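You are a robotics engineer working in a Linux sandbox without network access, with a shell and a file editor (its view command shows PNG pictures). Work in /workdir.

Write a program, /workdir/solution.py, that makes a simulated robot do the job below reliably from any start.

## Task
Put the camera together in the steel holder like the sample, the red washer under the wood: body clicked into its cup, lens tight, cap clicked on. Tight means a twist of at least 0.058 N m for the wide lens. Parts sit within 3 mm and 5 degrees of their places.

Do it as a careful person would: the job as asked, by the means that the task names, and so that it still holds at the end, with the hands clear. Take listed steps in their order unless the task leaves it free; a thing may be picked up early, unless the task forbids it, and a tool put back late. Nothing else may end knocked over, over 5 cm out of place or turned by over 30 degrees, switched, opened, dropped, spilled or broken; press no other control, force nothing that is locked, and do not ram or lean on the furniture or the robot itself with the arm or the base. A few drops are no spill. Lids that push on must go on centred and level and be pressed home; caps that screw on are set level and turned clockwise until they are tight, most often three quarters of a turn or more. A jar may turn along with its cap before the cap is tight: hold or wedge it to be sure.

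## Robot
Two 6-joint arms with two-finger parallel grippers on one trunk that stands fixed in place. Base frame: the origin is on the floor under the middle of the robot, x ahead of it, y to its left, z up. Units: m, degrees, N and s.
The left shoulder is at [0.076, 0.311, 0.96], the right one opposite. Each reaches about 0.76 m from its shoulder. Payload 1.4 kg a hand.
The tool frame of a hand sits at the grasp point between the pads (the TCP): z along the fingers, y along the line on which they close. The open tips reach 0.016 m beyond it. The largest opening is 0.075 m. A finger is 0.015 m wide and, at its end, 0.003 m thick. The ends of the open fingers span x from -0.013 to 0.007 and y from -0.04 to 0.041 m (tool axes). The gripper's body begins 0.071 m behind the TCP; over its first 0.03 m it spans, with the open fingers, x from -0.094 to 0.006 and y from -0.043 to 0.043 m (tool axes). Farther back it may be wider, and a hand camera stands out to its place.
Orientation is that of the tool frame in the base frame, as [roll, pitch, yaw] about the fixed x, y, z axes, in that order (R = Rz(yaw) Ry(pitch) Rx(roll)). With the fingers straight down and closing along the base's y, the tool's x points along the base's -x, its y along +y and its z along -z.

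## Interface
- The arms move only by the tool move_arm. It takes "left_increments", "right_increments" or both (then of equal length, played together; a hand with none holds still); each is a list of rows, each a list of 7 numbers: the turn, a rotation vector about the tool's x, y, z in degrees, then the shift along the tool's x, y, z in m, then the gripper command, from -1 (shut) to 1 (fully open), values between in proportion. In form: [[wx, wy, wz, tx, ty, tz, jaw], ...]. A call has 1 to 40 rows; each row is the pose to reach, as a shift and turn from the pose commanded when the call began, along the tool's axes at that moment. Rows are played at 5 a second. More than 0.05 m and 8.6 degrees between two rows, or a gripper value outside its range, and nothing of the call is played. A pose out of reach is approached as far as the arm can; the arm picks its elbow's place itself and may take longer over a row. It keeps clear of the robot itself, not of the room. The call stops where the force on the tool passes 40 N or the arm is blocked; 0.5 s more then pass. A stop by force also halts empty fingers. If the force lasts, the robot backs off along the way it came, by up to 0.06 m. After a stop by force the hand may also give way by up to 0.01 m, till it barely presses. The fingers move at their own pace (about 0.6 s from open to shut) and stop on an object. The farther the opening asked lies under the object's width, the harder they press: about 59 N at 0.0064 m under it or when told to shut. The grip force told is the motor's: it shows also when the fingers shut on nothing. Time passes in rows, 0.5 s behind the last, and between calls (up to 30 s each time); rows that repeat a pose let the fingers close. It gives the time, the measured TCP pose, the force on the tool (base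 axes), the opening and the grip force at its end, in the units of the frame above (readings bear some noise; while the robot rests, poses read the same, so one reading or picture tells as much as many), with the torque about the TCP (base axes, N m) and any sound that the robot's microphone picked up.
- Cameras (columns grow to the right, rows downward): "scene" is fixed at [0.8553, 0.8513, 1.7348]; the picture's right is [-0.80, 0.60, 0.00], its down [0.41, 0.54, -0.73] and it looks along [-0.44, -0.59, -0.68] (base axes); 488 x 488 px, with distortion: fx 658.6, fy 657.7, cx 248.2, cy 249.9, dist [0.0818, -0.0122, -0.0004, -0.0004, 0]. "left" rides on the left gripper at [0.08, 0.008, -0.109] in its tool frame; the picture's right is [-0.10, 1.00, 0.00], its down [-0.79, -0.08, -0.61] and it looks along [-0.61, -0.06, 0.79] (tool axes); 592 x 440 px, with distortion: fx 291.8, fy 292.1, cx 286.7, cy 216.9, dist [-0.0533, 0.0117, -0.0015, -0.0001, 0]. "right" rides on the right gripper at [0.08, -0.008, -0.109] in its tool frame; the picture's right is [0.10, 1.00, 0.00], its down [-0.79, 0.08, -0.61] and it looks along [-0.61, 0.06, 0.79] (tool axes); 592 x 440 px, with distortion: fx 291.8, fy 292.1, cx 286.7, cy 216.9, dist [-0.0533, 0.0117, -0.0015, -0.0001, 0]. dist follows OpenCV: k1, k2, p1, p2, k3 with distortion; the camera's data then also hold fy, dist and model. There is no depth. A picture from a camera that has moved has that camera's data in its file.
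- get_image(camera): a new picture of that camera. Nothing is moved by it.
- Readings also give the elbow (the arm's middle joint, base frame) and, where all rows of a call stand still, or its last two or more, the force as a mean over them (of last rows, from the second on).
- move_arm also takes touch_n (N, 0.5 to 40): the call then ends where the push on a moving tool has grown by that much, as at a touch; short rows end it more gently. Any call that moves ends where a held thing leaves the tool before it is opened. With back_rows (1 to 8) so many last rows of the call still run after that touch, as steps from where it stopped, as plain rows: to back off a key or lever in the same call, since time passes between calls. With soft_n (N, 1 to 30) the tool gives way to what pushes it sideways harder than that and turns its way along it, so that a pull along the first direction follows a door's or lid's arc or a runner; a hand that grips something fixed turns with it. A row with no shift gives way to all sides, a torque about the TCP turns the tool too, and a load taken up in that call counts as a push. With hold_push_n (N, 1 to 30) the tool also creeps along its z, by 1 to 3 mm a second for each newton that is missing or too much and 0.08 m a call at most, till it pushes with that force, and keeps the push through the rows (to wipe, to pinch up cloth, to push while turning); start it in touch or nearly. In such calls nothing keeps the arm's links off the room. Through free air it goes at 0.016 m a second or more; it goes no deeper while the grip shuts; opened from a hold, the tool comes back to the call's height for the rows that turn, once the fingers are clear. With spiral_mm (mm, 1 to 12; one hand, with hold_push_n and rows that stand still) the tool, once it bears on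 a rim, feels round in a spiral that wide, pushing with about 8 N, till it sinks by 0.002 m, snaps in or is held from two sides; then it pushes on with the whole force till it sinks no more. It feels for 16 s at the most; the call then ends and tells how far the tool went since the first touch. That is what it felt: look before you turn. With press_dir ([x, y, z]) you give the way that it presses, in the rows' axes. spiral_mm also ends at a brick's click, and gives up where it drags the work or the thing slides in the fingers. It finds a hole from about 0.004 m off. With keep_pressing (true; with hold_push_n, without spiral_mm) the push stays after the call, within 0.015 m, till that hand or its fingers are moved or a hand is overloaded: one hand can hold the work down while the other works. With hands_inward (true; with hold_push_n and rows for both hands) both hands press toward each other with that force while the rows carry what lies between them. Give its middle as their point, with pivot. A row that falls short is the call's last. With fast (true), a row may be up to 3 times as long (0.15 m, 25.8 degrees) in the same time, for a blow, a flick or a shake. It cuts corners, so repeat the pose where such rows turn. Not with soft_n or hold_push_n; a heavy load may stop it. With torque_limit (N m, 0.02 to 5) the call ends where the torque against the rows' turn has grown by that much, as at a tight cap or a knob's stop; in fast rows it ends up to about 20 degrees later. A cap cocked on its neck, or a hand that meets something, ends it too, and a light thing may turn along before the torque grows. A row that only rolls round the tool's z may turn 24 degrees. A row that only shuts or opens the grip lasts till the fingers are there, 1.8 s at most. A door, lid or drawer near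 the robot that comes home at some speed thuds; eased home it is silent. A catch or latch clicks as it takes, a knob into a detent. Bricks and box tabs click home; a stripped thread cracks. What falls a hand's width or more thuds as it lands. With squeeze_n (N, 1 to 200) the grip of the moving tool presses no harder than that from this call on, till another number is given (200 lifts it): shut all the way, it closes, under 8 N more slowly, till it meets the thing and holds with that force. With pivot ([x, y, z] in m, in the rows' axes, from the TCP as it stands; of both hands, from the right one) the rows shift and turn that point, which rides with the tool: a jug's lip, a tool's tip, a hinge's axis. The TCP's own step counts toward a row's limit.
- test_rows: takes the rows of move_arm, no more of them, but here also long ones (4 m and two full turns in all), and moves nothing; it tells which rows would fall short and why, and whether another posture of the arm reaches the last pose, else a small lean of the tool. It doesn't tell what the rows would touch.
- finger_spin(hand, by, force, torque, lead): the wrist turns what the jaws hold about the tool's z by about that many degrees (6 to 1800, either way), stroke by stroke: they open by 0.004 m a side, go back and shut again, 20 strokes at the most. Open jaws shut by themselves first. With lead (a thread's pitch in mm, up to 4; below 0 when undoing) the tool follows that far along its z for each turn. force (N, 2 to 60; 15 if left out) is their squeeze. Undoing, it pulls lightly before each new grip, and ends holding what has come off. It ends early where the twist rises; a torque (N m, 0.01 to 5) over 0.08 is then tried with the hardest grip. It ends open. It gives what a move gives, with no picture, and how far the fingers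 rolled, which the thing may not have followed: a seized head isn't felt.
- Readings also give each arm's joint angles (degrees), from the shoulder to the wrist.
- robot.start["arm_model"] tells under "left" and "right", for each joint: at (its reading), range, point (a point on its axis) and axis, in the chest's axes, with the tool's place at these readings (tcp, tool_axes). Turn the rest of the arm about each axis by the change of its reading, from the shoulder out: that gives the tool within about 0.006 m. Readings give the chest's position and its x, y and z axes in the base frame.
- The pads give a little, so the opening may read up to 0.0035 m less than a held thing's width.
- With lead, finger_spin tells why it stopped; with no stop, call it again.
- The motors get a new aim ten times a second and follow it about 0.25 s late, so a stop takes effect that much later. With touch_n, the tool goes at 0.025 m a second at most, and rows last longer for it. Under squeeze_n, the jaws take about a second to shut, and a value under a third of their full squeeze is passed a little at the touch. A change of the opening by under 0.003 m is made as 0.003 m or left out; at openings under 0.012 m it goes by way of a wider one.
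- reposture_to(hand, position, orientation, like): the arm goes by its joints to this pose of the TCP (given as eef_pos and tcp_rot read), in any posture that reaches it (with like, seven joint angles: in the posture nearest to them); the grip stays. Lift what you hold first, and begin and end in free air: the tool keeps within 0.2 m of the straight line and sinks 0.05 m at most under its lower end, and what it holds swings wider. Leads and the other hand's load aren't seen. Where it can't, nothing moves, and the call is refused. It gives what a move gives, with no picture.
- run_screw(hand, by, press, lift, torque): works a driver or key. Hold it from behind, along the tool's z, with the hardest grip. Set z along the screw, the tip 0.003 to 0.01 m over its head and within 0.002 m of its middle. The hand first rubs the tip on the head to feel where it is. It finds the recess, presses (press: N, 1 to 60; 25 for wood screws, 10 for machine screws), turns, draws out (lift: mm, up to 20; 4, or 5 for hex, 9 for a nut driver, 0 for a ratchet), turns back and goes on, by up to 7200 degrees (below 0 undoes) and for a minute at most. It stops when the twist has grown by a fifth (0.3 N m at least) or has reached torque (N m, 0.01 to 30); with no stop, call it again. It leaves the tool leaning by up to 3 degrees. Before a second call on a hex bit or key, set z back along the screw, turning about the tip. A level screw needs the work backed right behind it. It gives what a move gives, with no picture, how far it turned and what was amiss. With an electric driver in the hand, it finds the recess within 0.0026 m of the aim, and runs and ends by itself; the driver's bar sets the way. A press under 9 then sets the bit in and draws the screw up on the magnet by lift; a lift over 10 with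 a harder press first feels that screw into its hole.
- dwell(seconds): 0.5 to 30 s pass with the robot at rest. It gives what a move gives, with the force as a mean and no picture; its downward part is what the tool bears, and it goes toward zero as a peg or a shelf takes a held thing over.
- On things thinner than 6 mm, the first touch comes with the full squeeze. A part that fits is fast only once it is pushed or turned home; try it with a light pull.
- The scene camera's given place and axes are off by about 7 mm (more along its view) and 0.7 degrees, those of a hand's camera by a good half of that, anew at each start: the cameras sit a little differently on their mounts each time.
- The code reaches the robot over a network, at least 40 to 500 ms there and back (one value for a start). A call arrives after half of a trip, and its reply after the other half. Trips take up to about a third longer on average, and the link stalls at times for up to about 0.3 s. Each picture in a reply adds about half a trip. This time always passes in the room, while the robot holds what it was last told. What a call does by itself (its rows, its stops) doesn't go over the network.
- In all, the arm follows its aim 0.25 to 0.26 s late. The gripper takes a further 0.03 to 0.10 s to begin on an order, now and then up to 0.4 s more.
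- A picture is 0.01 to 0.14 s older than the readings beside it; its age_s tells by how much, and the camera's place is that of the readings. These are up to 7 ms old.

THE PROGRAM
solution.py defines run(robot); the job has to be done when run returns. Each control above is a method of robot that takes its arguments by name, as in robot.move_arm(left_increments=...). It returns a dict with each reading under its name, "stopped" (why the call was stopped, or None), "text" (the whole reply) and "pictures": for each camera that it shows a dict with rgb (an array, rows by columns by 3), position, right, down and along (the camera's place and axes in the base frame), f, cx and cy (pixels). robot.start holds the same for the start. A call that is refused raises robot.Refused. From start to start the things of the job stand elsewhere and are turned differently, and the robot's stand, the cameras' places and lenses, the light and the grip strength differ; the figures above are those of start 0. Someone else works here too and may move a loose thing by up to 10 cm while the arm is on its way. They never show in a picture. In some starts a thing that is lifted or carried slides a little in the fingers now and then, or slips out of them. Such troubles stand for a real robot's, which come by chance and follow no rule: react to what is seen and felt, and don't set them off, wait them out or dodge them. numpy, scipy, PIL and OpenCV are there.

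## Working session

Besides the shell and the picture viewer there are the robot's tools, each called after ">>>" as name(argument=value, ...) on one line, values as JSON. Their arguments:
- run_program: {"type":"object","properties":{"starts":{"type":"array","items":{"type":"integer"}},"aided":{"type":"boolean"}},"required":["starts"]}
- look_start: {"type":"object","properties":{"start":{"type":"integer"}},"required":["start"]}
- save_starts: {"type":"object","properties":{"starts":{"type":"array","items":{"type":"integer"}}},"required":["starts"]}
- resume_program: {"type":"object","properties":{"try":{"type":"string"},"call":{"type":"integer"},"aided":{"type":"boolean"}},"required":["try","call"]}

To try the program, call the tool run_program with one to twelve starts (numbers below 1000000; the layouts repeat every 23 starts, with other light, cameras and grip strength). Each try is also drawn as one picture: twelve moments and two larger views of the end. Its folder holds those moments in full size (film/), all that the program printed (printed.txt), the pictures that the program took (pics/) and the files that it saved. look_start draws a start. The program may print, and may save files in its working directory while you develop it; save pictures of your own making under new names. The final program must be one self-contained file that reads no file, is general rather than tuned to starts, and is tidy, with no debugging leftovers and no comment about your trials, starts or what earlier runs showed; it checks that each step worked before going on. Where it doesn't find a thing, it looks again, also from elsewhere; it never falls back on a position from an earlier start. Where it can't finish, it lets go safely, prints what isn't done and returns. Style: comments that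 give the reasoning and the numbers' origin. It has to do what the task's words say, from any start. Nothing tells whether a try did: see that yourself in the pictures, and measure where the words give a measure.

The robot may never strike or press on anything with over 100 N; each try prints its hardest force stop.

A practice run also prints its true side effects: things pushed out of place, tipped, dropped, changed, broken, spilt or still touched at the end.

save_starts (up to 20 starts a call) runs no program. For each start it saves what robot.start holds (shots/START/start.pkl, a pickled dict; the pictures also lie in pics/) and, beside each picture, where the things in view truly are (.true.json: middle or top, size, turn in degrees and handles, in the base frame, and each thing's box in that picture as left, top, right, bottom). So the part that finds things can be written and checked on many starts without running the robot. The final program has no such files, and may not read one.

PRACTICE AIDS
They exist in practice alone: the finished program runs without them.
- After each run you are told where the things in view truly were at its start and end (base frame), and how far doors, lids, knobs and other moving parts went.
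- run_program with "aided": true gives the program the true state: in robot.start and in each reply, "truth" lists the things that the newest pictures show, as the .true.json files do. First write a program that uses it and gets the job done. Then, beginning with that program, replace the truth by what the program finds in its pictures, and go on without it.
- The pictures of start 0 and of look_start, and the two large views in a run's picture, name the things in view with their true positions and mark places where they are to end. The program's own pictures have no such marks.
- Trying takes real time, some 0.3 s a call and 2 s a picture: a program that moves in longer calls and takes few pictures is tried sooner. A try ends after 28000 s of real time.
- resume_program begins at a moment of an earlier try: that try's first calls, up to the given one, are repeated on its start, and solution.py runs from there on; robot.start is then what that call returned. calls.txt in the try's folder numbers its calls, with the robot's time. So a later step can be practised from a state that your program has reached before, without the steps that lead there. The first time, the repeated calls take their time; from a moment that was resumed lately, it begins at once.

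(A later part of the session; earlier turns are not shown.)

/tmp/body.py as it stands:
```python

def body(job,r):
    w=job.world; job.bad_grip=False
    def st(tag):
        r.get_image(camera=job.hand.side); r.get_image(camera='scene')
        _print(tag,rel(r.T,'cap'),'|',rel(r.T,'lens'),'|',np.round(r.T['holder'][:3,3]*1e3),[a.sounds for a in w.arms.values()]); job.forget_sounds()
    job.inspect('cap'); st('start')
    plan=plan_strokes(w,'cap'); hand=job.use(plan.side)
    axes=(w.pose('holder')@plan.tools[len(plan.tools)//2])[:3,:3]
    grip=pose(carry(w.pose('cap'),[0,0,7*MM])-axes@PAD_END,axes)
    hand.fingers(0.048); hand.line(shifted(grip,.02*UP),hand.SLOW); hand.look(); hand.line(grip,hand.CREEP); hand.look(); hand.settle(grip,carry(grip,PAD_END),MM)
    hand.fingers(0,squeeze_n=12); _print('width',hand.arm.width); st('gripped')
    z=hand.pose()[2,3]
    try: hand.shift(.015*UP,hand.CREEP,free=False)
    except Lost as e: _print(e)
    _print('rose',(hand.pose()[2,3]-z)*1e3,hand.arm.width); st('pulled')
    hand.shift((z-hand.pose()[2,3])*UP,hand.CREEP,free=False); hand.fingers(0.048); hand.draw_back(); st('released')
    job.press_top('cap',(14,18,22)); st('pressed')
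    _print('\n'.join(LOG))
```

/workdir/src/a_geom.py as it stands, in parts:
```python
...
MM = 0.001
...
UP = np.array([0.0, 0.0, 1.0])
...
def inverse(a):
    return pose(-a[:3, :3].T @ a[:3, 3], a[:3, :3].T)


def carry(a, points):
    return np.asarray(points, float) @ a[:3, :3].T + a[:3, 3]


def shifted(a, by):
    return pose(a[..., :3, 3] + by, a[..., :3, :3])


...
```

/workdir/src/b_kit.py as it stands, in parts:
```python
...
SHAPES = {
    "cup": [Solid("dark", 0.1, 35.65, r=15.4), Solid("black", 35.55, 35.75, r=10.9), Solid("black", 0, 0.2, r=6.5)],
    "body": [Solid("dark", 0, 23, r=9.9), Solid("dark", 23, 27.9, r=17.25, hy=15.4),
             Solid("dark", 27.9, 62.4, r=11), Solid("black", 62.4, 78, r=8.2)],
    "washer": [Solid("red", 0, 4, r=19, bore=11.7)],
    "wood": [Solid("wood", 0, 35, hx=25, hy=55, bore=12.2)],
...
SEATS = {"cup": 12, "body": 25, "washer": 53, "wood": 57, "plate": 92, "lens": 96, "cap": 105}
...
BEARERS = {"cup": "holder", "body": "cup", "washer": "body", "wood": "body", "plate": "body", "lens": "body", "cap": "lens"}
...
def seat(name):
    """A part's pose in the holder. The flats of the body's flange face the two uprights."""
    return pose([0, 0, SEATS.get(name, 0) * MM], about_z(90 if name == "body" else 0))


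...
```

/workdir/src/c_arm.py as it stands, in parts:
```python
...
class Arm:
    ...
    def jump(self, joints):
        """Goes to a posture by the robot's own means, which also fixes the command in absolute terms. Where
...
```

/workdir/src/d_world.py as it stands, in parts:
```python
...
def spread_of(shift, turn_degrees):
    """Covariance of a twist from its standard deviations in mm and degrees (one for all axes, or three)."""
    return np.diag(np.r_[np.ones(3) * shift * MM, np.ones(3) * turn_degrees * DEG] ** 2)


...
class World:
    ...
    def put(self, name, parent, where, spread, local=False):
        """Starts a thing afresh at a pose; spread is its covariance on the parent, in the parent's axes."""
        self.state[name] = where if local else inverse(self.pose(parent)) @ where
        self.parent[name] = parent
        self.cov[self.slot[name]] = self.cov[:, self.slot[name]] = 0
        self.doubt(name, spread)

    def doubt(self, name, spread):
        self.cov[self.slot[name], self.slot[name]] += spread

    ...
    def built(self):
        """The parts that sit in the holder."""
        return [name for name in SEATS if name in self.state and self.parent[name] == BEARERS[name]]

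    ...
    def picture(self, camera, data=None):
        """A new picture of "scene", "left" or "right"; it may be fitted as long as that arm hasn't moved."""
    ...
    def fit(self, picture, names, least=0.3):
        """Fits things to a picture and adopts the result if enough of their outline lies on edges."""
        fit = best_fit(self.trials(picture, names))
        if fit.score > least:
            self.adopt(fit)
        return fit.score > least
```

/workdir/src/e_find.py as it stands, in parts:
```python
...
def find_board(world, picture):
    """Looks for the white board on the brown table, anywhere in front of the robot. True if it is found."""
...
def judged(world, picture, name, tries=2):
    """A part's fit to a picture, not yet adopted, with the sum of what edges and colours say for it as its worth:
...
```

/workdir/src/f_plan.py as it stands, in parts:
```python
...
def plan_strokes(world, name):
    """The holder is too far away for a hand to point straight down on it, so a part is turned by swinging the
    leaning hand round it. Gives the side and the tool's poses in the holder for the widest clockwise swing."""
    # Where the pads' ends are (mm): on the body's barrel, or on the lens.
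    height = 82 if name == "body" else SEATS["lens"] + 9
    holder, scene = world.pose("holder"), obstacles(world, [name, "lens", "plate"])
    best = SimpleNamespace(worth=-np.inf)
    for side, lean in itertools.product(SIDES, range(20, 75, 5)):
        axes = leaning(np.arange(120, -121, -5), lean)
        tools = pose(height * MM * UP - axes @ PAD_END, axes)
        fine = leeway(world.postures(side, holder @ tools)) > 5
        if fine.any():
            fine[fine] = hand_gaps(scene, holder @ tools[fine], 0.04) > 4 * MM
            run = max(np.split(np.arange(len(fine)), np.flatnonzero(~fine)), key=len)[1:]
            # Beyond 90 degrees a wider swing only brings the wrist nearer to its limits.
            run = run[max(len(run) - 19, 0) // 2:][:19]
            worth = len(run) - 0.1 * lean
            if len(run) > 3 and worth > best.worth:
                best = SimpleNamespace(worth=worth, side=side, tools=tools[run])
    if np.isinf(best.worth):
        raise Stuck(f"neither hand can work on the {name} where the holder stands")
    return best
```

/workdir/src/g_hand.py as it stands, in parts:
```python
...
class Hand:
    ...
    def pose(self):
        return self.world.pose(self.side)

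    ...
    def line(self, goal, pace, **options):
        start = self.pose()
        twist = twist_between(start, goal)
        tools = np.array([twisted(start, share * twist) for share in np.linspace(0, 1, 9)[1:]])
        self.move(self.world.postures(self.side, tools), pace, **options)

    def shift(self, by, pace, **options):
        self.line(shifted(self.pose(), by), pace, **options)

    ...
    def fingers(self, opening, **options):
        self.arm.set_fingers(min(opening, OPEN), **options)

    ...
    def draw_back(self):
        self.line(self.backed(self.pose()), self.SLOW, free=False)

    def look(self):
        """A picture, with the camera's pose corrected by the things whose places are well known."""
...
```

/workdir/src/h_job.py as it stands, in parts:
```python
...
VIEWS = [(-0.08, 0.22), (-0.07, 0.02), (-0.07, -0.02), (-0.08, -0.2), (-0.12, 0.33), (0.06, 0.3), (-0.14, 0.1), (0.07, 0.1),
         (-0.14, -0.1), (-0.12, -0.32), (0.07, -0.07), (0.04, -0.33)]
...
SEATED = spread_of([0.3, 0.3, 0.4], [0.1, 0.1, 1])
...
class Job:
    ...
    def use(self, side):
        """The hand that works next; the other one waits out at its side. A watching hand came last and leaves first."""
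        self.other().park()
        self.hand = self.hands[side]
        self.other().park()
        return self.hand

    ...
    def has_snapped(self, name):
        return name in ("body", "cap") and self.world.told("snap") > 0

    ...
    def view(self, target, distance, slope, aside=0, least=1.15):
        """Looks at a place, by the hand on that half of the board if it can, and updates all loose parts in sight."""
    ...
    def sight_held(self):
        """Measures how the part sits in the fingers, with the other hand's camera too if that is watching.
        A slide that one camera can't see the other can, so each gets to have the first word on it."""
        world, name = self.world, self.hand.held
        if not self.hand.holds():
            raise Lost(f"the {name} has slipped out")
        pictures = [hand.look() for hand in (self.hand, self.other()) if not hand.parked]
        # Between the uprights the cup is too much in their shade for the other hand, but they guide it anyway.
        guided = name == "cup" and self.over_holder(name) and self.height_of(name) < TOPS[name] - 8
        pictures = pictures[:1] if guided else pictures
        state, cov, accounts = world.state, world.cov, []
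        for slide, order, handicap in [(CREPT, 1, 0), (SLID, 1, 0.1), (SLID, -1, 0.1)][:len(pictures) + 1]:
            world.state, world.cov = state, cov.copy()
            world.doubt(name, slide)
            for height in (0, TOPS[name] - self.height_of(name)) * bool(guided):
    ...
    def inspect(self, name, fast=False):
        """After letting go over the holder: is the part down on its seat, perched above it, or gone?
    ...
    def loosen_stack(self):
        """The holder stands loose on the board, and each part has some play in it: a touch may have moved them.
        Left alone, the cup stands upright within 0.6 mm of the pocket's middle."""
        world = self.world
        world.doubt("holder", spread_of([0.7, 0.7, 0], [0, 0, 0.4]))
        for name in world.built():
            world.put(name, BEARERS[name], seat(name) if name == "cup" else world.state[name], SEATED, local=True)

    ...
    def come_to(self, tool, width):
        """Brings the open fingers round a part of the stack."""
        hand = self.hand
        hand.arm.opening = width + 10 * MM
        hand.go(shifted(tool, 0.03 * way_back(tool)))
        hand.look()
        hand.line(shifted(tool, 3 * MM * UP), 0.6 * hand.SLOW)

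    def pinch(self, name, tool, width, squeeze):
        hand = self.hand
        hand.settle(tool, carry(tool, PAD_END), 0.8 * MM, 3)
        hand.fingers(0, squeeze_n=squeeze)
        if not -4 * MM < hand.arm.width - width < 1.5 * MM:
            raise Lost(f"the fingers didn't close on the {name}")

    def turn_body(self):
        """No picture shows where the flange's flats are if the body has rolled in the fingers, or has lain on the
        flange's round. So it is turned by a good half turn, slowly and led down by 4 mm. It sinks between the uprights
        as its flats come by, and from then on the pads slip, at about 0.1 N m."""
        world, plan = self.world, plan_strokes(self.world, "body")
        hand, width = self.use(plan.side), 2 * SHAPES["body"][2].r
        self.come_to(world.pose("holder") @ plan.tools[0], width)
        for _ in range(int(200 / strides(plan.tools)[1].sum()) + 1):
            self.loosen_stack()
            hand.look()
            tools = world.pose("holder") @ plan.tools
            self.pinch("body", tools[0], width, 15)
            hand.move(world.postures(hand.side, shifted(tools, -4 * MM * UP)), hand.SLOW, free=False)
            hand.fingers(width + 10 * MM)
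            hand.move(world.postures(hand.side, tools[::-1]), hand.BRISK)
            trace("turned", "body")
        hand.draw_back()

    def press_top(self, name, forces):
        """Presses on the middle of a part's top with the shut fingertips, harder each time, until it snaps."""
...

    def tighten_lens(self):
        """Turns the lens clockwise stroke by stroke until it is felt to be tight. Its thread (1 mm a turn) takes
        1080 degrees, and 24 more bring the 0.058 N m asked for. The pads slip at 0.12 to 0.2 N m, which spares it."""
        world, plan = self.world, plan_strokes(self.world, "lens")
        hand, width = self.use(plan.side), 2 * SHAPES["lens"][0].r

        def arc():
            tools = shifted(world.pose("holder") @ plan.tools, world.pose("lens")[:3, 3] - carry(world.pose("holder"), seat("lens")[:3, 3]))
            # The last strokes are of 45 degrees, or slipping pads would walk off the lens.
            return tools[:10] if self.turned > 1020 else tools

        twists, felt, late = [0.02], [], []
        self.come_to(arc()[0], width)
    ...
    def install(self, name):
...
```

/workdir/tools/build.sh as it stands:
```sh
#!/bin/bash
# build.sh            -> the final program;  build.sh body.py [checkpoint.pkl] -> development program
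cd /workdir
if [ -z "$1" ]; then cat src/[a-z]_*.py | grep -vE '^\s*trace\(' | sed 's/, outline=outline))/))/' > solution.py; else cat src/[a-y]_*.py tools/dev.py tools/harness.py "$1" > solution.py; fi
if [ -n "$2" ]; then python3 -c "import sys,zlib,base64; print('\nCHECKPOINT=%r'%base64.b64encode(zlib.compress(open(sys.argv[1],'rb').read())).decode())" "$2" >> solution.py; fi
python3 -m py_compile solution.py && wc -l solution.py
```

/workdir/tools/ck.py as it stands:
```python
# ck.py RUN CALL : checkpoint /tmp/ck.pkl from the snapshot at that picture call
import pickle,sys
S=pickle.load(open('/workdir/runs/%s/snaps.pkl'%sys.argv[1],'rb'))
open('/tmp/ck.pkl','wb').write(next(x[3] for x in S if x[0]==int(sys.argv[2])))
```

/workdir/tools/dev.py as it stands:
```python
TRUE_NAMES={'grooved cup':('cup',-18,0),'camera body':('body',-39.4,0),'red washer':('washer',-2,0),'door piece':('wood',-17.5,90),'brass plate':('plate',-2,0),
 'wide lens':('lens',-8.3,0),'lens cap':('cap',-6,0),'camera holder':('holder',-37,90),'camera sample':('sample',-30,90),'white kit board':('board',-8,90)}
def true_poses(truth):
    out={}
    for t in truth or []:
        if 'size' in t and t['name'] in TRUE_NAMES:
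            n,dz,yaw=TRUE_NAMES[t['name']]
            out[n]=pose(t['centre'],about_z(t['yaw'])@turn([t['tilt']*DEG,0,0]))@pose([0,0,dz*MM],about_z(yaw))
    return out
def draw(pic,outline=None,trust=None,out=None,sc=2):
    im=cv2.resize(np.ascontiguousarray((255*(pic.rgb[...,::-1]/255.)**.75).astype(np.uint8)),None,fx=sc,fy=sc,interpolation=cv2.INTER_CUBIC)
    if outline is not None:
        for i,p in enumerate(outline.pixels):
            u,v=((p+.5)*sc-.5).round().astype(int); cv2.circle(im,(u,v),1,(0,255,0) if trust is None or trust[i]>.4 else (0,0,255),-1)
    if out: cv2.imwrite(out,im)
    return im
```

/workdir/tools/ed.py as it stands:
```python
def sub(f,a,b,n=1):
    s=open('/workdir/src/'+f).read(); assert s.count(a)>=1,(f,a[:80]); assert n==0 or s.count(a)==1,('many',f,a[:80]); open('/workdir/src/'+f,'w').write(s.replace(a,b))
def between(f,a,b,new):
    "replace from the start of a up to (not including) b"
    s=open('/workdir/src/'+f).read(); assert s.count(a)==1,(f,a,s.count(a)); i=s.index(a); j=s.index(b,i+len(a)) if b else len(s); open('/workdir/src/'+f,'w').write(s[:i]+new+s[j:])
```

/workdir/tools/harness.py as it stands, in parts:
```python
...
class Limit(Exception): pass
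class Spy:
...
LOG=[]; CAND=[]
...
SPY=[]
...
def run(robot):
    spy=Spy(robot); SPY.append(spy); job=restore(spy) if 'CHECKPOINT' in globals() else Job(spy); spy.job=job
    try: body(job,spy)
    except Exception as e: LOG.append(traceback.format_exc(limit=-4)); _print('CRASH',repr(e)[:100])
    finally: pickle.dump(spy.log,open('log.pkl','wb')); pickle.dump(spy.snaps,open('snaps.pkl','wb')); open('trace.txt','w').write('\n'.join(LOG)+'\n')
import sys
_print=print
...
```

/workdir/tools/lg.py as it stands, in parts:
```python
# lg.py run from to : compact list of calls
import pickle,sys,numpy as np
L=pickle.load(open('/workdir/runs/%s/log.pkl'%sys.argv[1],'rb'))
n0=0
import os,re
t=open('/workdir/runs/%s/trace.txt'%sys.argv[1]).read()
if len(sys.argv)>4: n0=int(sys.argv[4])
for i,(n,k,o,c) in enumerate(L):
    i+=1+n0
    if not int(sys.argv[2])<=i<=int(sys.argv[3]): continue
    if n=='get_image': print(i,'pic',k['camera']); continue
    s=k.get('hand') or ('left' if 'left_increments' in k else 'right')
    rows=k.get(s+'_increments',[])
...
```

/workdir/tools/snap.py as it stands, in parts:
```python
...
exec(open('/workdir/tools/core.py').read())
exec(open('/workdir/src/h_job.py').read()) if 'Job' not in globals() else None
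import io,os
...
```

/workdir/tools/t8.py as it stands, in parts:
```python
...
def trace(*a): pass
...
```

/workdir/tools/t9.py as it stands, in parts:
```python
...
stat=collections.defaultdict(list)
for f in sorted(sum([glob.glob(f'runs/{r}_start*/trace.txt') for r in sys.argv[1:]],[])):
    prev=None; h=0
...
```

View /workdir/view/c209.png

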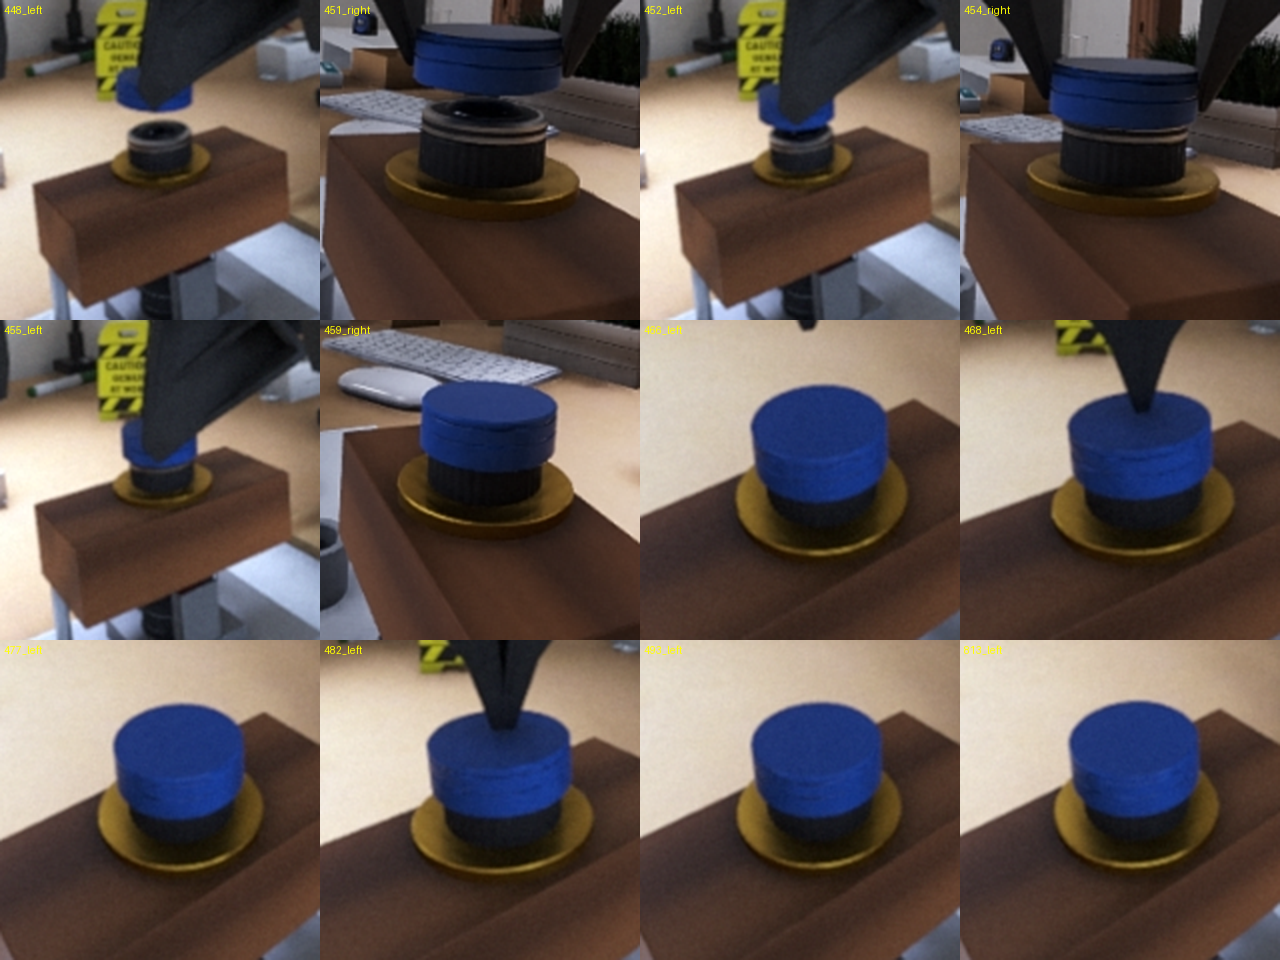

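```bash
cd /workdir; cat > tools/pulltest.py <<'EOF'

def run(robot):
    start=dict(robot.dwell(seconds=0.5)); start['pictures']={c:robot.get_image(camera=c)['pictures'][c] for c in ('scene','left','right')}
    robot.start=start
    spy=Spy(robot); SPY.append(spy); job=Job(spy); spy.job=job
    try: body(job,spy)
    except Exception as e: LOG.append(traceback.format_exc(limit=-4)); _print('CRASH',repr(e)[:100])
    finally: pickle.dump(spy.log,open('log.pkl','wb')); pickle.dump(spy.snaps,open('snaps.pkl','wb')); open('trace.txt','w').write('\n'.join(LOG)+'\n')

def body(job,r):
    world=job.world
    for hand in job.hands.values():
        hand.arm.jump(hand.rest); hand.parked=True
    find_board(world,world.picture('scene'))
    for n in SEATS: world.put(n,BEARERS[n],inverse(seat(BEARERS[n]))@seat(n),SEATED,local=True)
    for x,y in VIEWS[:4]: job.view(carry(world.pose("board"),[x,y,0]),0.28,30)
    job.view(carry(world.pose('holder'),[0,0,0.08]),0.2,45); job.inspect('cap',True)
    plan=plan_strokes(world,'cap'); hand=job.use(plan.side); width=2*SHAPES['cap'][0].r
    tool=lambda: shifted(world.pose('holder')@plan.tools[len(plan.tools)//2],9*MM*UP)
    job.come_to(tool(),width); hand.look(); job.pinch('cap',tool(),width,12)
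    def show(t):
        r.get_image(camera=hand.side)
        for n in ('cap','lens','wood'): trace(t,n)
    show('gripped'); hand.shift(6*MM*UP,hand.CREEP,free=False); show('lifted')
    hand.shift(-6*MM*UP,hand.CREEP,free=False); hand.fingers(width+10*MM); hand.draw_back(); show('back')
EOF
tools/build.sh tools/pulltest.py
```

```text
2324 solution.py
```

>>> resume_program(try="054_start209", call=748, aided=true)

```text
start 209: the program ran to its end; ended at 2308 s after 35 calls; force stops 0; side effects: none; picture: runs/055_start209/film.png
truly, at the start (base frame, m): grooved cup middle [0.379, 0.032, 0.776], turned -14.0 degrees; red washer middle [0.44, 0.215, 0.767], turned -90.0 degrees; door piece middle [0.425, -0.093, 0.775], turned -80.0 degrees; brass plate middle [0.535, 0.22, 0.767], turned -90.0 degrees; camera body middle [0.436, 0.042, 0.772], turned 48.0 degrees; wide lens middle [0.557, 0.286, 0.766], turned 173.0 degrees; lens cap middle [0.451, 0.161, 0.764], turned -2.0 degrees; white kit board middle [0.495, 0.01, 0.766], turned -90.0 degrees; camera sample middle [0.543, -0.18, 0.788], turned -90.0 degrees; camera holder middle [0.555, 0.01, 0.795], turned -90.0 degrees; left mouse button middle [0.637, 0.419, 0.763], turned to -0.0 degrees (shut 0.0, open 2.0)
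truly, at the end (base frame, m): grooved cup middle [0.557, 0.009, 0.788], turned -38.0 degrees; door piece middle [0.556, 0.009, 0.833], turned -89.0 degrees; brass plate middle [0.557, 0.009, 0.852], turned -53.0 degrees; wide lens middle [0.557, 0.009, 0.862], turned 126.0 degrees; lens cap middle [0.557, 0.009, 0.87], turned 16.0 degrees; camera holder middle [0.556, 0.009, 0.795], turned -90.0 degrees; white kit board middle [0.496, 0.01, 0.766], turned -90.0 degrees; camera sample middle [0.544, -0.18, 0.788], turned -90.0 degrees; camera antenna middle [0.788, 0.15, 0.817], turned to 1.3 degrees (shut 0.0, open 90.0); usb cable middle [0.787, 0.083, 0.755]; twist tie middle [0.794, 0.088, 0.756]; fisheye lens middle [0.801, 0.158, 0.835], turned -90.0 degrees; focus ring middle [0.801, 0.158, 0.824], turned to 60.0 degrees (shut 0.0, open 120.0); door camera middle [0.801, 0.158, 0.792], turned -152.0 degrees; usb charger middle [0.83, 0.023, 0.782], turned -163.0 degrees; big usb plug middle [0.803, 0.117, 0.754], turned -19.0 degrees
truly, parts that move: left mouse button turns from 0 (shut) to 2 (open) degrees: -0 at the start, -0 to -0 on the way, -0 at the end; right mouse button turns from 0 (shut) to 2 (open) degrees: -0 at the start, -0 to -0 on the way, -0 at the end; down arrow key slides from 0 (shut) to 2 (open) mm: -0 at the start, -0 to -0 on the way, -0 at the end; right control key slides from 0 (shut) to 2 (open) mm: -0 at the start, -0 to -0 on the way, -0 at the end; left arrow key slides from 0 (shut) to 2 (open) mm: -0 at the start, -0 to -0 on the way, -0 at the end; right arrow key slides from 0 (shut) to 2 (open) mm: -0 at the start, -0 to -0 on the way, -0 at the end; space key slides from 0 (shut) to 2 (open) mm: -0 at the start, -0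 to -0 on the way, -0 at the end; left alt key slides from 0 (shut) to 2 (open) mm: -0 at the start, -0 to -0 on the way, -0 at the end
```

```bash
cd /workdir; cp keep/sol_051.py solution.py; cut -c1-150 runs/055_start209/trace.txt; python3 tools/lg.py 055_start209 24 31 | cut -c1-120
```

```text
15 inspect cap fast T: 0.0 0.0 106.0 t0 y16 E: -0.1 -0.5 106.1 t0 y1
25 gripped cap T: 1.0 0.0 106.0 t0 y16 E: -0.5 -0.8 106.6 t0 y1
25 gripped lens T: 0.0 0.0 95.7 t0 y126 E: -0.5 -0.6 96.8 t0 y1
25 gripped wood T: 0.0 0.0 57.5 t0 y1 E: -0.6 -0.7 57.1 t0 y1
27 lifted cap T: -1.1 2.2 106.0 t2 y16 E: -0.5 -0.8 106.6 t0 y1
27 lifted lens T: -2.2 1.8 96.7 t2 y126 E: -0.5 -0.6 96.8 t0 y1
27 lifted wood T: -0.4 1.0 57.5 t2 y1 E: -0.6 -0.7 57.1 t0 y1
31 back cap T: 1.0 0.0 106.0 t0 y16 E: -0.5 -0.8 106.6 t0 y1
31 back lens T: 1.0 0.0 95.7 t0 y126 E: -0.5 -0.6 96.8 t0 y1
31 back wood T: 0.0 0.0 57.5 t0 y1 E: -0.6 -0.7 57.1 t0 y1
24 move l 2 jaw-1.00 {'squeeze_n': 12} w34.2 g12 [551.8   5.5 886.2] [31.2, 47.1, 0.0, 64.7, 31.1, 91.5, 1.4] 
25 pic left
26 move l 11 jaw-1.00  w34.2 g12 [548.7   5.6 886.8] [31.4, 47.2, 0.0, 64.1, 32.4, 91.6, 1.3] 
27 pic left
28 move l 11 jaw-1.00  w34.2 g12 [551.1   3.4 886.5] [31.5, 47.2, 0.0, 64.4, 31.2, 91.6, 1.4] 
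29 move l 2 jaw0.19  w44.2 g0 [549.7   5.  883. ] [31.4, 47.3, 0.0, 65.0, 31.0, 91.5, 1.4] 
30 move l 14 jaw0.19  w44.2 g0 [543.7   9.4 921.3] [31.3, 44.3, 0.0, 61.4, 37.8, 91.5, 1.4] 
31 pic left
```

```bash
cd /workdir; python3 - <<'EOF'
s=open('tools/pulltest.py').read()
s=s.replace("""show('gripped'); hand.shift(6*MM*UP,hand.CREEP,free=False); show('lifted')
    hand.shift(-6*MM*UP,hand.CREEP,free=False);""","""show('gripped'); home=hand.pose()
    for load in (1,2,3,4):
        hand.arm.load=load; hand.line(shifted(home,5*MM*UP),hand.CREEP,free=False); show('lifted%d'%load)
        if hand.pose()[2,3]>home[2,3]+4*MM: break
    hand.line(home,hand.CREEP,free=False); hand.arm.load=0;""")
open('tools/pulltest.py','w').write(s)
EOF
tools/build.sh tools/pulltest.py
```

```text
2327 solution.py
```

>>> resume_program(try="054_start209", call=748, aided=true)

```text
start 209: the program ran to its end; ended at 2318 s after 41 calls; force stops 0; side effects: none; picture: runs/056_start209/film.png
truly, at the start (base frame, m): grooved cup middle [0.379, 0.032, 0.776], turned -14.0 degrees; red washer middle [0.44, 0.215, 0.767], turned -90.0 degrees; door piece middle [0.425, -0.093, 0.775], turned -80.0 degrees; brass plate middle [0.535, 0.22, 0.767], turned -90.0 degrees; camera body middle [0.436, 0.042, 0.772], turned 48.0 degrees; wide lens middle [0.557, 0.286, 0.766], turned 173.0 degrees; lens cap middle [0.451, 0.161, 0.764], turned -2.0 degrees; white kit board middle [0.495, 0.01, 0.766], turned -90.0 degrees; camera sample middle [0.543, -0.18, 0.788], turned -90.0 degrees; camera holder middle [0.555, 0.01, 0.795], turned -90.0 degrees; left mouse button middle [0.637, 0.419, 0.763], turned to -0.0 degrees (shut 0.0, open 2.0)
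truly, at the end (base frame, m): grooved cup middle [0.556, 0.009, 0.788], turned -38.0 degrees; door piece middle [0.555, 0.009, 0.833], turned -89.0 degrees; brass plate middle [0.556, 0.009, 0.852], turned -53.0 degrees; wide lens middle [0.556, 0.009, 0.862], turned 126.0 degrees; lens cap middle [0.556, 0.009, 0.87], turned 16.0 degrees; camera holder middle [0.556, 0.009, 0.795], turned -90.0 degrees; white kit board middle [0.496, 0.01, 0.766], turned -90.0 degrees; camera sample middle [0.544, -0.18, 0.788], turned -90.0 degrees; camera antenna middle [0.788, 0.15, 0.817], turned to 1.3 degrees (shut 0.0, open 90.0); usb cable middle [0.787, 0.083, 0.755]; fisheye lens middle [0.801, 0.158, 0.835], turned -90.0 degrees; twist tie middle [0.794, 0.088, 0.756]; focus ring middle [0.801, 0.158, 0.824], turned to 60.0 degrees (shut 0.0, open 120.0); door camera middle [0.801, 0.158, 0.792], turned -152.0 degrees; usb charger middle [0.83, 0.023, 0.782], turned -163.0 degrees; big usb plug middle [0.803, 0.117, 0.754], turned -19.0 degrees
truly, parts that move: left mouse button turns from 0 (shut) to 2 (open) degrees: -0 at the start, -0 to -0 on the way, -0 at the end; scroll wheel turns from 0 (shut) to 360 (open) degrees: -0 at the start, -0 to -0 on the way, -0 at the end; right mouse button turns from 0 (shut) to 2 (open) degrees: -0 at the start, -0 to -0 on the way, -0 at the end; camera antenna turns from 0 (shut) to 90 (open) degrees: 1.3 at the start, 1.3 to 1.3 on the way, 1.3 at the end; space key slides from 0 (shut) to 2 (open) mm: -0 at the start, -0 to -0 on the way, -0 at the end; focus ring turns from 0 (shut) to 120 (open) degrees: 60 at the start, 60 to 60 on the way, 60 at the end; power bank button slides from 0 (shut) to 2 (open) mm: -0 at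 the start, -0 to -0 on the way, -0 at the end; right control key slides from 0 (shut) to 2 (open) mm: -0 at the start, -0 to -0 on the way, -0 at the end
```

```bash
cd /workdir; cp keep/sol_051.py solution.py; cut -c1-60 runs/056_start209/trace.txt; python3 tools/lg.py 056_start209 24 36 | cut -c1-90
```

```text
15 inspect cap fast T: 0.0 0.0 106.0 t0 y16 E: -0.1 -0.5 106
27 gripped cap T: 1.0 0.0 106.0 t0 y16 E: -0.6 -0.8 106.7 t0
27 gripped lens T: 0.0 0.0 95.7 t0 y126 E: -0.5 -0.6 96.9 t0
27 gripped wood T: 0.0 0.0 57.5 t0 y1 E: -0.6 -0.7 57.2 t0 y
29 lifted1 cap T: 0.0 1.0 109.0 t0 y16 E: -0.6 -0.8 106.7 t0
29 lifted1 lens T: 0.0 1.0 99.7 t0 y126 E: -0.5 -0.6 96.9 t0
29 lifted1 wood T: -1.0 1.0 60.5 t0 y1 E: -0.6 -0.7 57.2 t0 
31 lifted2 cap T: 0.0 1.0 109.0 t0 y16 E: -0.6 -0.8 106.7 t0
31 lifted2 lens T: 0.0 1.0 99.7 t0 y126 E: -0.5 -0.6 96.9 t0
31 lifted2 wood T: -1.0 1.0 60.5 t0 y1 E: -0.6 -0.7 57.2 t0 
33 lifted3 cap T: 0.0 1.0 109.0 t0 y16 E: -0.6 -0.8 106.7 t0
33 lifted3 lens T: 0.0 1.0 99.7 t0 y126 E: -0.5 -0.6 96.9 t0
33 lifted3 wood T: -1.0 1.0 60.5 t0 y1 E: -0.6 -0.7 57.2 t0 
37 back cap T: 0.0 0.0 106.0 t0 y16 E: -0.6 -0.8 106.7 t0 y1
37 back lens T: 0.0 0.0 95.7 t0 y126 E: -0.5 -0.6 96.9 t0 y1
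37 back wood T: -1.0 0.0 57.5 t0 y1 E: -0.6 -0.7 57.2 t0 y1
24 move l 9 jaw0.19  w45.0 g0 [552.1   4.  888.6] [31.0, 47.1, 0.0, 64.2, 31.4, 90.2, 1.6]
25 move l 10 jaw0.19  w45.0 g0 [550.2   5.4 884.8] [31.0, 47.2, 0.0, 64.8, 31.2, 90.2, 0.9
26 move l 2 jaw-1.00 {'squeeze_n': 12} w34.2 g16 [549.9   4.9 884.7] [31.0, 47.2, 0.0, 64.
27 pic left
28 move l 10 jaw-1.00  w34.2 g16 [549.5   5.2 888.4] [31.1, 47.1, 0.0, 64.0, 32.3, 90.3, 0
29 pic left
30 move l 8 jaw-1.00  w34.2 g16 [549.6   5.  888.6] [31.1, 47.1, 0.0, 63.9, 32.3, 90.2, 0.
31 pic left
32 move l 8 jaw-1.00  w34.2 g16 [550.    5.  889.1] [31.1, 47.1, 0.0, 63.9, 32.3, 90.3, 0.
33 pic left
34 move l 10 jaw-1.00  w34.2 g16 [549.7   5.1 886.1] [31.1, 47.1, 0.0, 64.7, 31.5, 90.2, 0
35 move l 2 jaw0.19  w44.2 g0 [554.4   2.6 889.8] [31.0, 47.0, 0.0, 64.7, 30.2, 90.2, 0.7]
36 move l 14 jaw0.19  w44.2 g0 [548.2   6.7 926. ] [31.0, 44.3, 0.0, 60.9, 37.0, 90.2, 0.7
```

```bash
cd /workdir; python3 - <<'EOF'
exec(open('/workdir/tools/ed.py').read())
sub('f_plan.py','''    leaning hand round it. Gives the side and the tool's poses in the holder for the widest clockwise swing."""
    # Where the pads' ends are (mm): on the body's barrel, or on the lens.
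    height = 82 if name == "body" else SEATS["lens"] + 9
''','''    leaning hand round it. Gives the side, the tool's poses in the holder for the widest clockwise swing, and the
    width between the pads."""
    # Where the pads' ends are (mm), and on what: the body is held by its barrel.
    height, solid = (82, SHAPES[name][2]) if name == "body" else (SEATS[name] + 9, SHAPES[name][0])
''')
sub('f_plan.py','best = SimpleNamespace(worth=worth, side=side, tools=tools[run])','best = SimpleNamespace(worth=worth, side=side, tools=tools[run], width=2 * solid.r)')
sub('h_job.py','hand, width = self.use(plan.side), 2 * SHAPES["body"][2].r','hand, width = self.use(plan.side), plan.width')
sub('h_job.py','hand, width = self.use(plan.side), 2 * SHAPES["lens"][0].r','hand, width = self.use(plan.side), plan.width')
sub('h_job.py','''    def tighten_lens(self):
''','''    def try_pull(self, name):
        """A click can go unheard, so a part that has been pressed in silence is lifted by some 5 mm and set back.
        It is fast if the picture agrees better with all under it having come up too than with its having come alone."""
        world, plan = self.world, plan_strokes(self.world, name)
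        hand, tool = self.use(plan.side), world.pose("holder") @ plan.tools[len(plan.tools) // 2]
        self.come_to(tool, plan.width)
        self.pinch(name, tool, plan.width, 15)
        start, worths = hand.pose(), []
        # The soft arm has to be led against the weight, which is 2 N at the most.
        for load in (0, 0.5, 1, 1.5, 2):
            if (hand.pose() - start)[2, 3] < 4 * MM:
                hand.arm.load = load
                hand.line(shifted(start, 6 * MM * UP), hand.CREEP, free=False)
        self.loosen_stack()
        picture, state, cov = world.picture(hand.side), world.state, world.cov
        for lowest in ("cup", name):
            world.state, world.cov = {**state, lowest: shifted(state[lowest], (hand.pose() - start)[2, 3] * UP)}, cov.copy()
            world.doubt(lowest, spread_of([1, 1, 0.5], 1))
            world.fit(picture, ["board", "holder"])
            worths.append(judged(world, picture, "wood" if name == "cap" else "cup").worth)
        world.state, world.cov, hand.arm.load = state, cov, 0
        trace("pull", name, (hand.pose() - start)[2, 3] / MM, *worths)
        hand.line(start, hand.CREEP, free=False)
        hand.fingers(plan.width + 10 * MM)
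        hand.draw_back()
        self.loosen_stack()
        self.inspect(name, self.has_snapped(name))
        return worths[0] > worths[1] + 0.1

    def tighten_lens(self):
''')
EOF
cat > tools/pull2.py <<'EOF'

def body(job,r):
    world=job.world; r.limit=3000
    job.hand.held=None; job.inspect('cap')
    for i in range(3): trace('RESULT','cap',job.try_pull('cap'),job.has_snapped('cap'),world.built()[-1])
    job.press_top('cap',(10,14,18))
    for i in range(3): trace('RESULT','cap',job.try_pull('cap'),job.has_snapped('cap'),world.built()[-1])
EOF
cat > tools/pull3.py <<'EOF'

def body(job,r):
    world=job.world; r.limit=3000; orig=Job.turn_body
    def once(self):
        Job.turn_body=orig
        for i in range(3):
            orig(job); trace('RESULT','body',job.try_pull('body'),job.has_snapped('body'),world.built()[-1])
        orig(job); job.press_top('body',(18,22,26,30))
        for i in range(3): trace('RESULT','body',job.try_pull('body'),job.has_snapped('body'),world.built()[-1])
        raise Limit()
    Job.turn_body=once
    job.install('body')
EOF
python3 tools/ck.py 050_start162 461; tools/build.sh tools/pull2.py /tmp/ck.pkl
```

```text
2338 solution.py
```

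>>> resume_program(try="050_start162", call=461, aided=true)

```text
start 162: the program ran to its end; ended at 1475 s after 99 calls; force stops 0; side effects: none; picture: runs/057_start162/film.png
truly, at the start (base frame, m): grooved cup middle [0.431, 0.081, 0.776], turned 41.0 degrees; red washer middle [0.49, 0.165, 0.767], turned -90.0 degrees; door piece middle [0.43, -0.274, 0.775], turned -112.0 degrees; brass plate middle [0.585, 0.17, 0.767], turned -90.0 degrees; camera body middle [0.43, 0.141, 0.772], turned -60.0 degrees; wide lens middle [0.545, 0.085, 0.766], turned 13.0 degrees; lens cap middle [0.416, -0.021, 0.763], turned 6.0 degrees; white kit board middle [0.545, -0.04, 0.766], turned -90.0 degrees; camera sample middle [0.593, -0.23, 0.788], turned -90.0 degrees; camera holder middle [0.605, -0.04, 0.795], turned -90.0 degrees
truly, at the end (base frame, m): grooved cup middle [0.605, -0.041, 0.788], turned -45.0 degrees; door piece middle [0.604, -0.041, 0.833], turned 89.0 degrees; brass plate middle [0.605, -0.041, 0.852], turned -112.0 degrees; wide lens middle [0.605, -0.041, 0.862], turned -18.0 degrees; lens cap middle [0.605, -0.041, 0.87], turned -43.0 degrees; camera holder middle [0.605, -0.04, 0.795], turned -90.0 degrees; white kit board middle [0.545, -0.04, 0.766], turned -90.0 degrees; camera sample middle [0.593, -0.23, 0.788], turned -90.0 degrees; camera antenna middle [0.838, 0.1, 0.817], turned to 1.3 degrees (shut 0.0, open 90.0); usb cable middle [0.837, 0.033, 0.755]; fisheye lens middle [0.851, 0.108, 0.835], turned -90.0 degrees; focus ring middle [0.851, 0.108, 0.824], turned to 60.0 degrees (shut 0.0, open 120.0); usb charger middle [0.88, -0.027, 0.782], turned -163.0 degrees; door camera middle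 [0.851, 0.108, 0.792], turned -152.0 degrees; big usb plug middle [0.853, 0.067, 0.754], turned -19.0 degrees; rear cover middle [0.851, 0.108, 0.768], turned -152.0 degrees
truly, parts that move: camera antenna turns from 0 (shut) to 90 (open) degrees: 1.3 at the start, 1.3 to 1.3 on the way, 1.3 at the end; focus ring turns from 0 (shut) to 120 (open) degrees: 60 at the start, 60 to 60 on the way, 60 at the end; left mouse button turns from 0 (shut) to 2 (open) degrees: -0 at the start, -0 to -0 on the way, -0 at the end; right arrow key slides from 0 (shut) to 2 (open) mm: -0 at the start, -0 to -0 on the way, -0 at the end
```

```bash
cd /workdir; cut -c1-130 runs/057_start162/trace.txt | grep -v travel; python3 tools/ck.py 045_start160 139; tools/build.sh tools/pull3.py /tmp/ck.pkl
```

```text
462 inspect cap [w1.69] [ 0.  -0.1  0.7  0.   0.  -0. ] T: 0.0 -1.0 106.0 t0 y-42 E: -0.1 -0.6 106.2 t0 y-0
469 pull cap 5.1 1.48 1.59 T: 0.0 -1.0 111.0 t0 y-42 E: -0.2 -0.5 106.3 t0 y-1
473 inspect cap [w1.68] [ 0.1  0.1  0.6  0.   0.  -0. ] T: 0.0 -1.0 106.0 t0 y-42 E: -0.1 -0.2 106.1 t0 y-0
473 RESULT cap False False cap T: 0.0 -1.0 106.0 t0 y-42 E: -0.1 -0.2 106.1 t0 y-0
480 pull cap 6.1 1.36 1.59 T: -1.0 0.0 112.0 t0 y-41 E: -0.3 -0.2 106.3 t0 y-0
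484 inspect cap [w1.68] [ 0.1 -0.2  0.8  0.   0.  -0. ] T: 0.0 -1.0 106.0 t0 y-41 E: -0.3 -0.5 106.3 t0 y-0
484 RESULT cap False False cap T: 0.0 -1.0 106.0 t0 y-41 E: -0.3 -0.5 106.3 t0 y-0
492 pull cap 5.3 1.45 1.58 T: 0.0 0.0 111.0 t0 y-41 E: -0.5 -0.5 106.4 t0 y-0
496 inspect cap [w1.67] [-0.   0.3  0.6  0.   0.  -0. ] T: 0.0 0.0 106.0 t0 y-42 E: -0.5 -0.0 106.3 t0 y-0
496 RESULT cap False False cap T: 0.0 0.0 106.0 t0 y-42 E: -0.5 -0.0 106.3 t0 y-0
   !504 heard: snap
511 inspect cap fast T: 0.0 0.0 106.0 t0 y-42 E: -0.7 -0.1 106.3 t0 y-0
524 pull cap 2.6 1.64 1.61 T: -1.9 -0.9 107.0 t1 y-42 E: -0.8 -0.1 106.4 t0 y-0
528 inspect cap fast T: 0.0 -1.0 106.0 t0 y-42 E: -0.7 -0.4 106.2 t0 y-0
528 RESULT cap False True cap T: 0.0 -1.0 106.0 t0 y-42 E: -0.7 -0.4 106.2 t0 y-0
541 pull cap 2.6 1.63 1.61 T: -1.9 -1.9 107.0 t1 y-43 E: -0.8 -0.3 106.3 t0 y-0
545 inspect cap fast T: 0.0 -1.0 106.0 t0 y-42 E: -0.8 -0.4 106.2 t0 y-0
545 RESULT cap False True cap T: 0.0 -1.0 106.0 t0 y-42 E: -0.8 -0.4 106.2 t0 y-0
556 pull cap 1.81 1.64 1.62 T: -1.9 -1.8 106.0 t2 y-42 E: -0.9 -0.4 106.4 t0 y-0
560 inspect cap fast T: 0.0 -1.0 106.0 t0 y-43 E: -0.9 -0.5 106.3 t0 y-0
560 RESULT cap False True cap T: 0.0 -1.0 106.0 t0 y-43 E: -0.9 -0.5 106.3 t0 y-0
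2343 solution.py
```

>>> resume_program(try="045_start160", call=139, aided=true)

```text
start 160: the program ran to its end; ended at 1177 s after 253 calls; force stops 0; side effects: none; picture: runs/058_start160/film.png
truly, at the start (base frame, m): grooved cup middle [0.491, 0.387, 0.765], turned -174.0 degrees; red washer middle [0.49, 0.265, 0.767], turned -90.0 degrees; door piece middle [0.436, -0.163, 0.775], turned 112.0 degrees; brass plate middle [0.585, 0.27, 0.767], turned -90.0 degrees; camera body middle [0.63, 0.183, 0.772], turned 152.0 degrees; wide lens middle [0.446, 0.148, 0.766], turned -140.0 degrees; lens cap middle [0.444, -0.018, 0.764], turned 123.0 degrees; white kit board middle [0.545, 0.06, 0.766], turned -90.0 degrees; camera sample middle [0.593, -0.13, 0.788], turned -90.0 degrees; camera holder middle [0.605, 0.06, 0.795], turned -90.0 degrees
truly, at the end (base frame, m): grooved cup middle [0.605, 0.06, 0.788], turned 104.0 degrees; red washer middle [0.49, 0.265, 0.767], turned -90.0 degrees; door piece middle [0.436, -0.163, 0.775], turned 112.0 degrees; brass plate middle [0.585, 0.27, 0.767], turned -90.0 degrees; camera body middle [0.605, 0.06, 0.823], turned 87.0 degrees; wide lens middle [0.446, 0.148, 0.766], turned -140.0 degrees; lens cap middle [0.444, -0.018, 0.764], turned 123.0 degrees; camera holder middle [0.605, 0.06, 0.795], turned -91.0 degrees; white kit board middle [0.545, 0.06, 0.766], turned -90.0 degrees; camera sample middle [0.593, -0.13, 0.788], turned -90.0 degrees; usb cable middle [0.837, 0.133, 0.755]; camera antenna middle [0.838, 0.2, 0.817], turned to 1.3 degrees (shut 0.0, open 90.0); twist tie middle [0.844, 0.138, 0.756]; fisheye lens middle [0.851, 0.208, 0.835], turned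 -90.0 degrees; focus ring middle [0.851, 0.208, 0.824], turned to 60.0 degrees (shut 0.0, open 120.0); big usb plug middle [0.853, 0.167, 0.754], turned -19.0 degrees
truly, parts that move: left mouse button turns from 0 (shut) to 2 (open) degrees: -0 at the start, -0 to -0 on the way, -0 at the end; right mouse button turns from 0 (shut) to 2 (open) degrees: -0 at the start, -0 to -0 on the way, -0 at the end; camera antenna turns from 0 (shut) to 90 (open) degrees: 1.3 at the start, 1.3 to 1.3 on the way, 1.3 at the end; down arrow key slides from 0 (shut) to 2 (open) mm: -0 at the start, -0 to -0 on the way, -0 at the end; left arrow key slides from 0 (shut) to 2 (open) mm: -0 at the start, -0 to -0 on the way, -0 at the end; right control key slides from 0 (shut) to 2 (open) mm: -0 at the start, -0 to -0 on the way, -0 at the end; right alt key slides from 0 (shut) to 2 (open) mm: -0 at the start, -0 to -0 on the way, -0 at the end; space key slides from 0 (shut) to 2 (open) mm: -0 at the start, -0 to -0 on the way, -0 at the end
CRASH Limit()
```

```bash
cd /workdir; cp keep/sol_051.py solution.py; grep -E 'pull|RESULT|snap|##|Error' runs/058_start160/trace.txt | cut -c1-130
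```

```text
## 146 body: the body has slid in the fingers
228 pull body 8.5 1.39 1.34 T: -0.7 -2.0 34.6 t1 y87 E: -0.6 -0.1 27.8 t0 y90
232 RESULT body False False body T: 0.0 -1.0 26.6 t0 y87 E: -0.3 -0.3 26.3 t0 y90
268 pull body 5.3 1.39 1.43 T: -0.7 1.0 31.6 t1 y87 E: -0.2 0.1 26.9 t0 y90
272 RESULT body False False body T: 0.0 1.0 26.6 t0 y87 E: 0.1 0.4 25.6 t0 y90
310 pull body 5.3 1.47 1.48 T: 0.0 1.0 31.6 t0 y88 E: -0.6 0.4 27.0 t0 y90
314 RESULT body False False body T: 0.0 1.0 26.6 t0 y88 E: 0.1 0.4 25.6 t0 y90
   !351 heard: snap
362 pull body 7.0 1.38 1.34 T: -0.7 -1.0 31.6 t1 y88 E: -0.1 0.3 24.7 t0 y90
366 RESULT body False True body T: 0.0 0.0 25.6 t0 y88 E: -0.1 0.1 24.6 t0 y90
375 pull body 5.4 1.37 1.35 T: 0.0 0.0 30.6 t0 y88 E: -0.1 0.0 25.0 t0 y90
379 RESULT body False True body T: 0.0 0.0 25.6 t0 y88 E: -0.2 0.1 24.1 t0 y90
388 pull body 4.7 1.41 1.30 T: -0.0 1.0 29.6 t0 y88 E: -0.3 0.1 24.5 t0 y90
392 RESULT body True True body T: 0.0 0.0 25.6 t0 y88 E: -0.1 0.3 24.1 t0 y90
```

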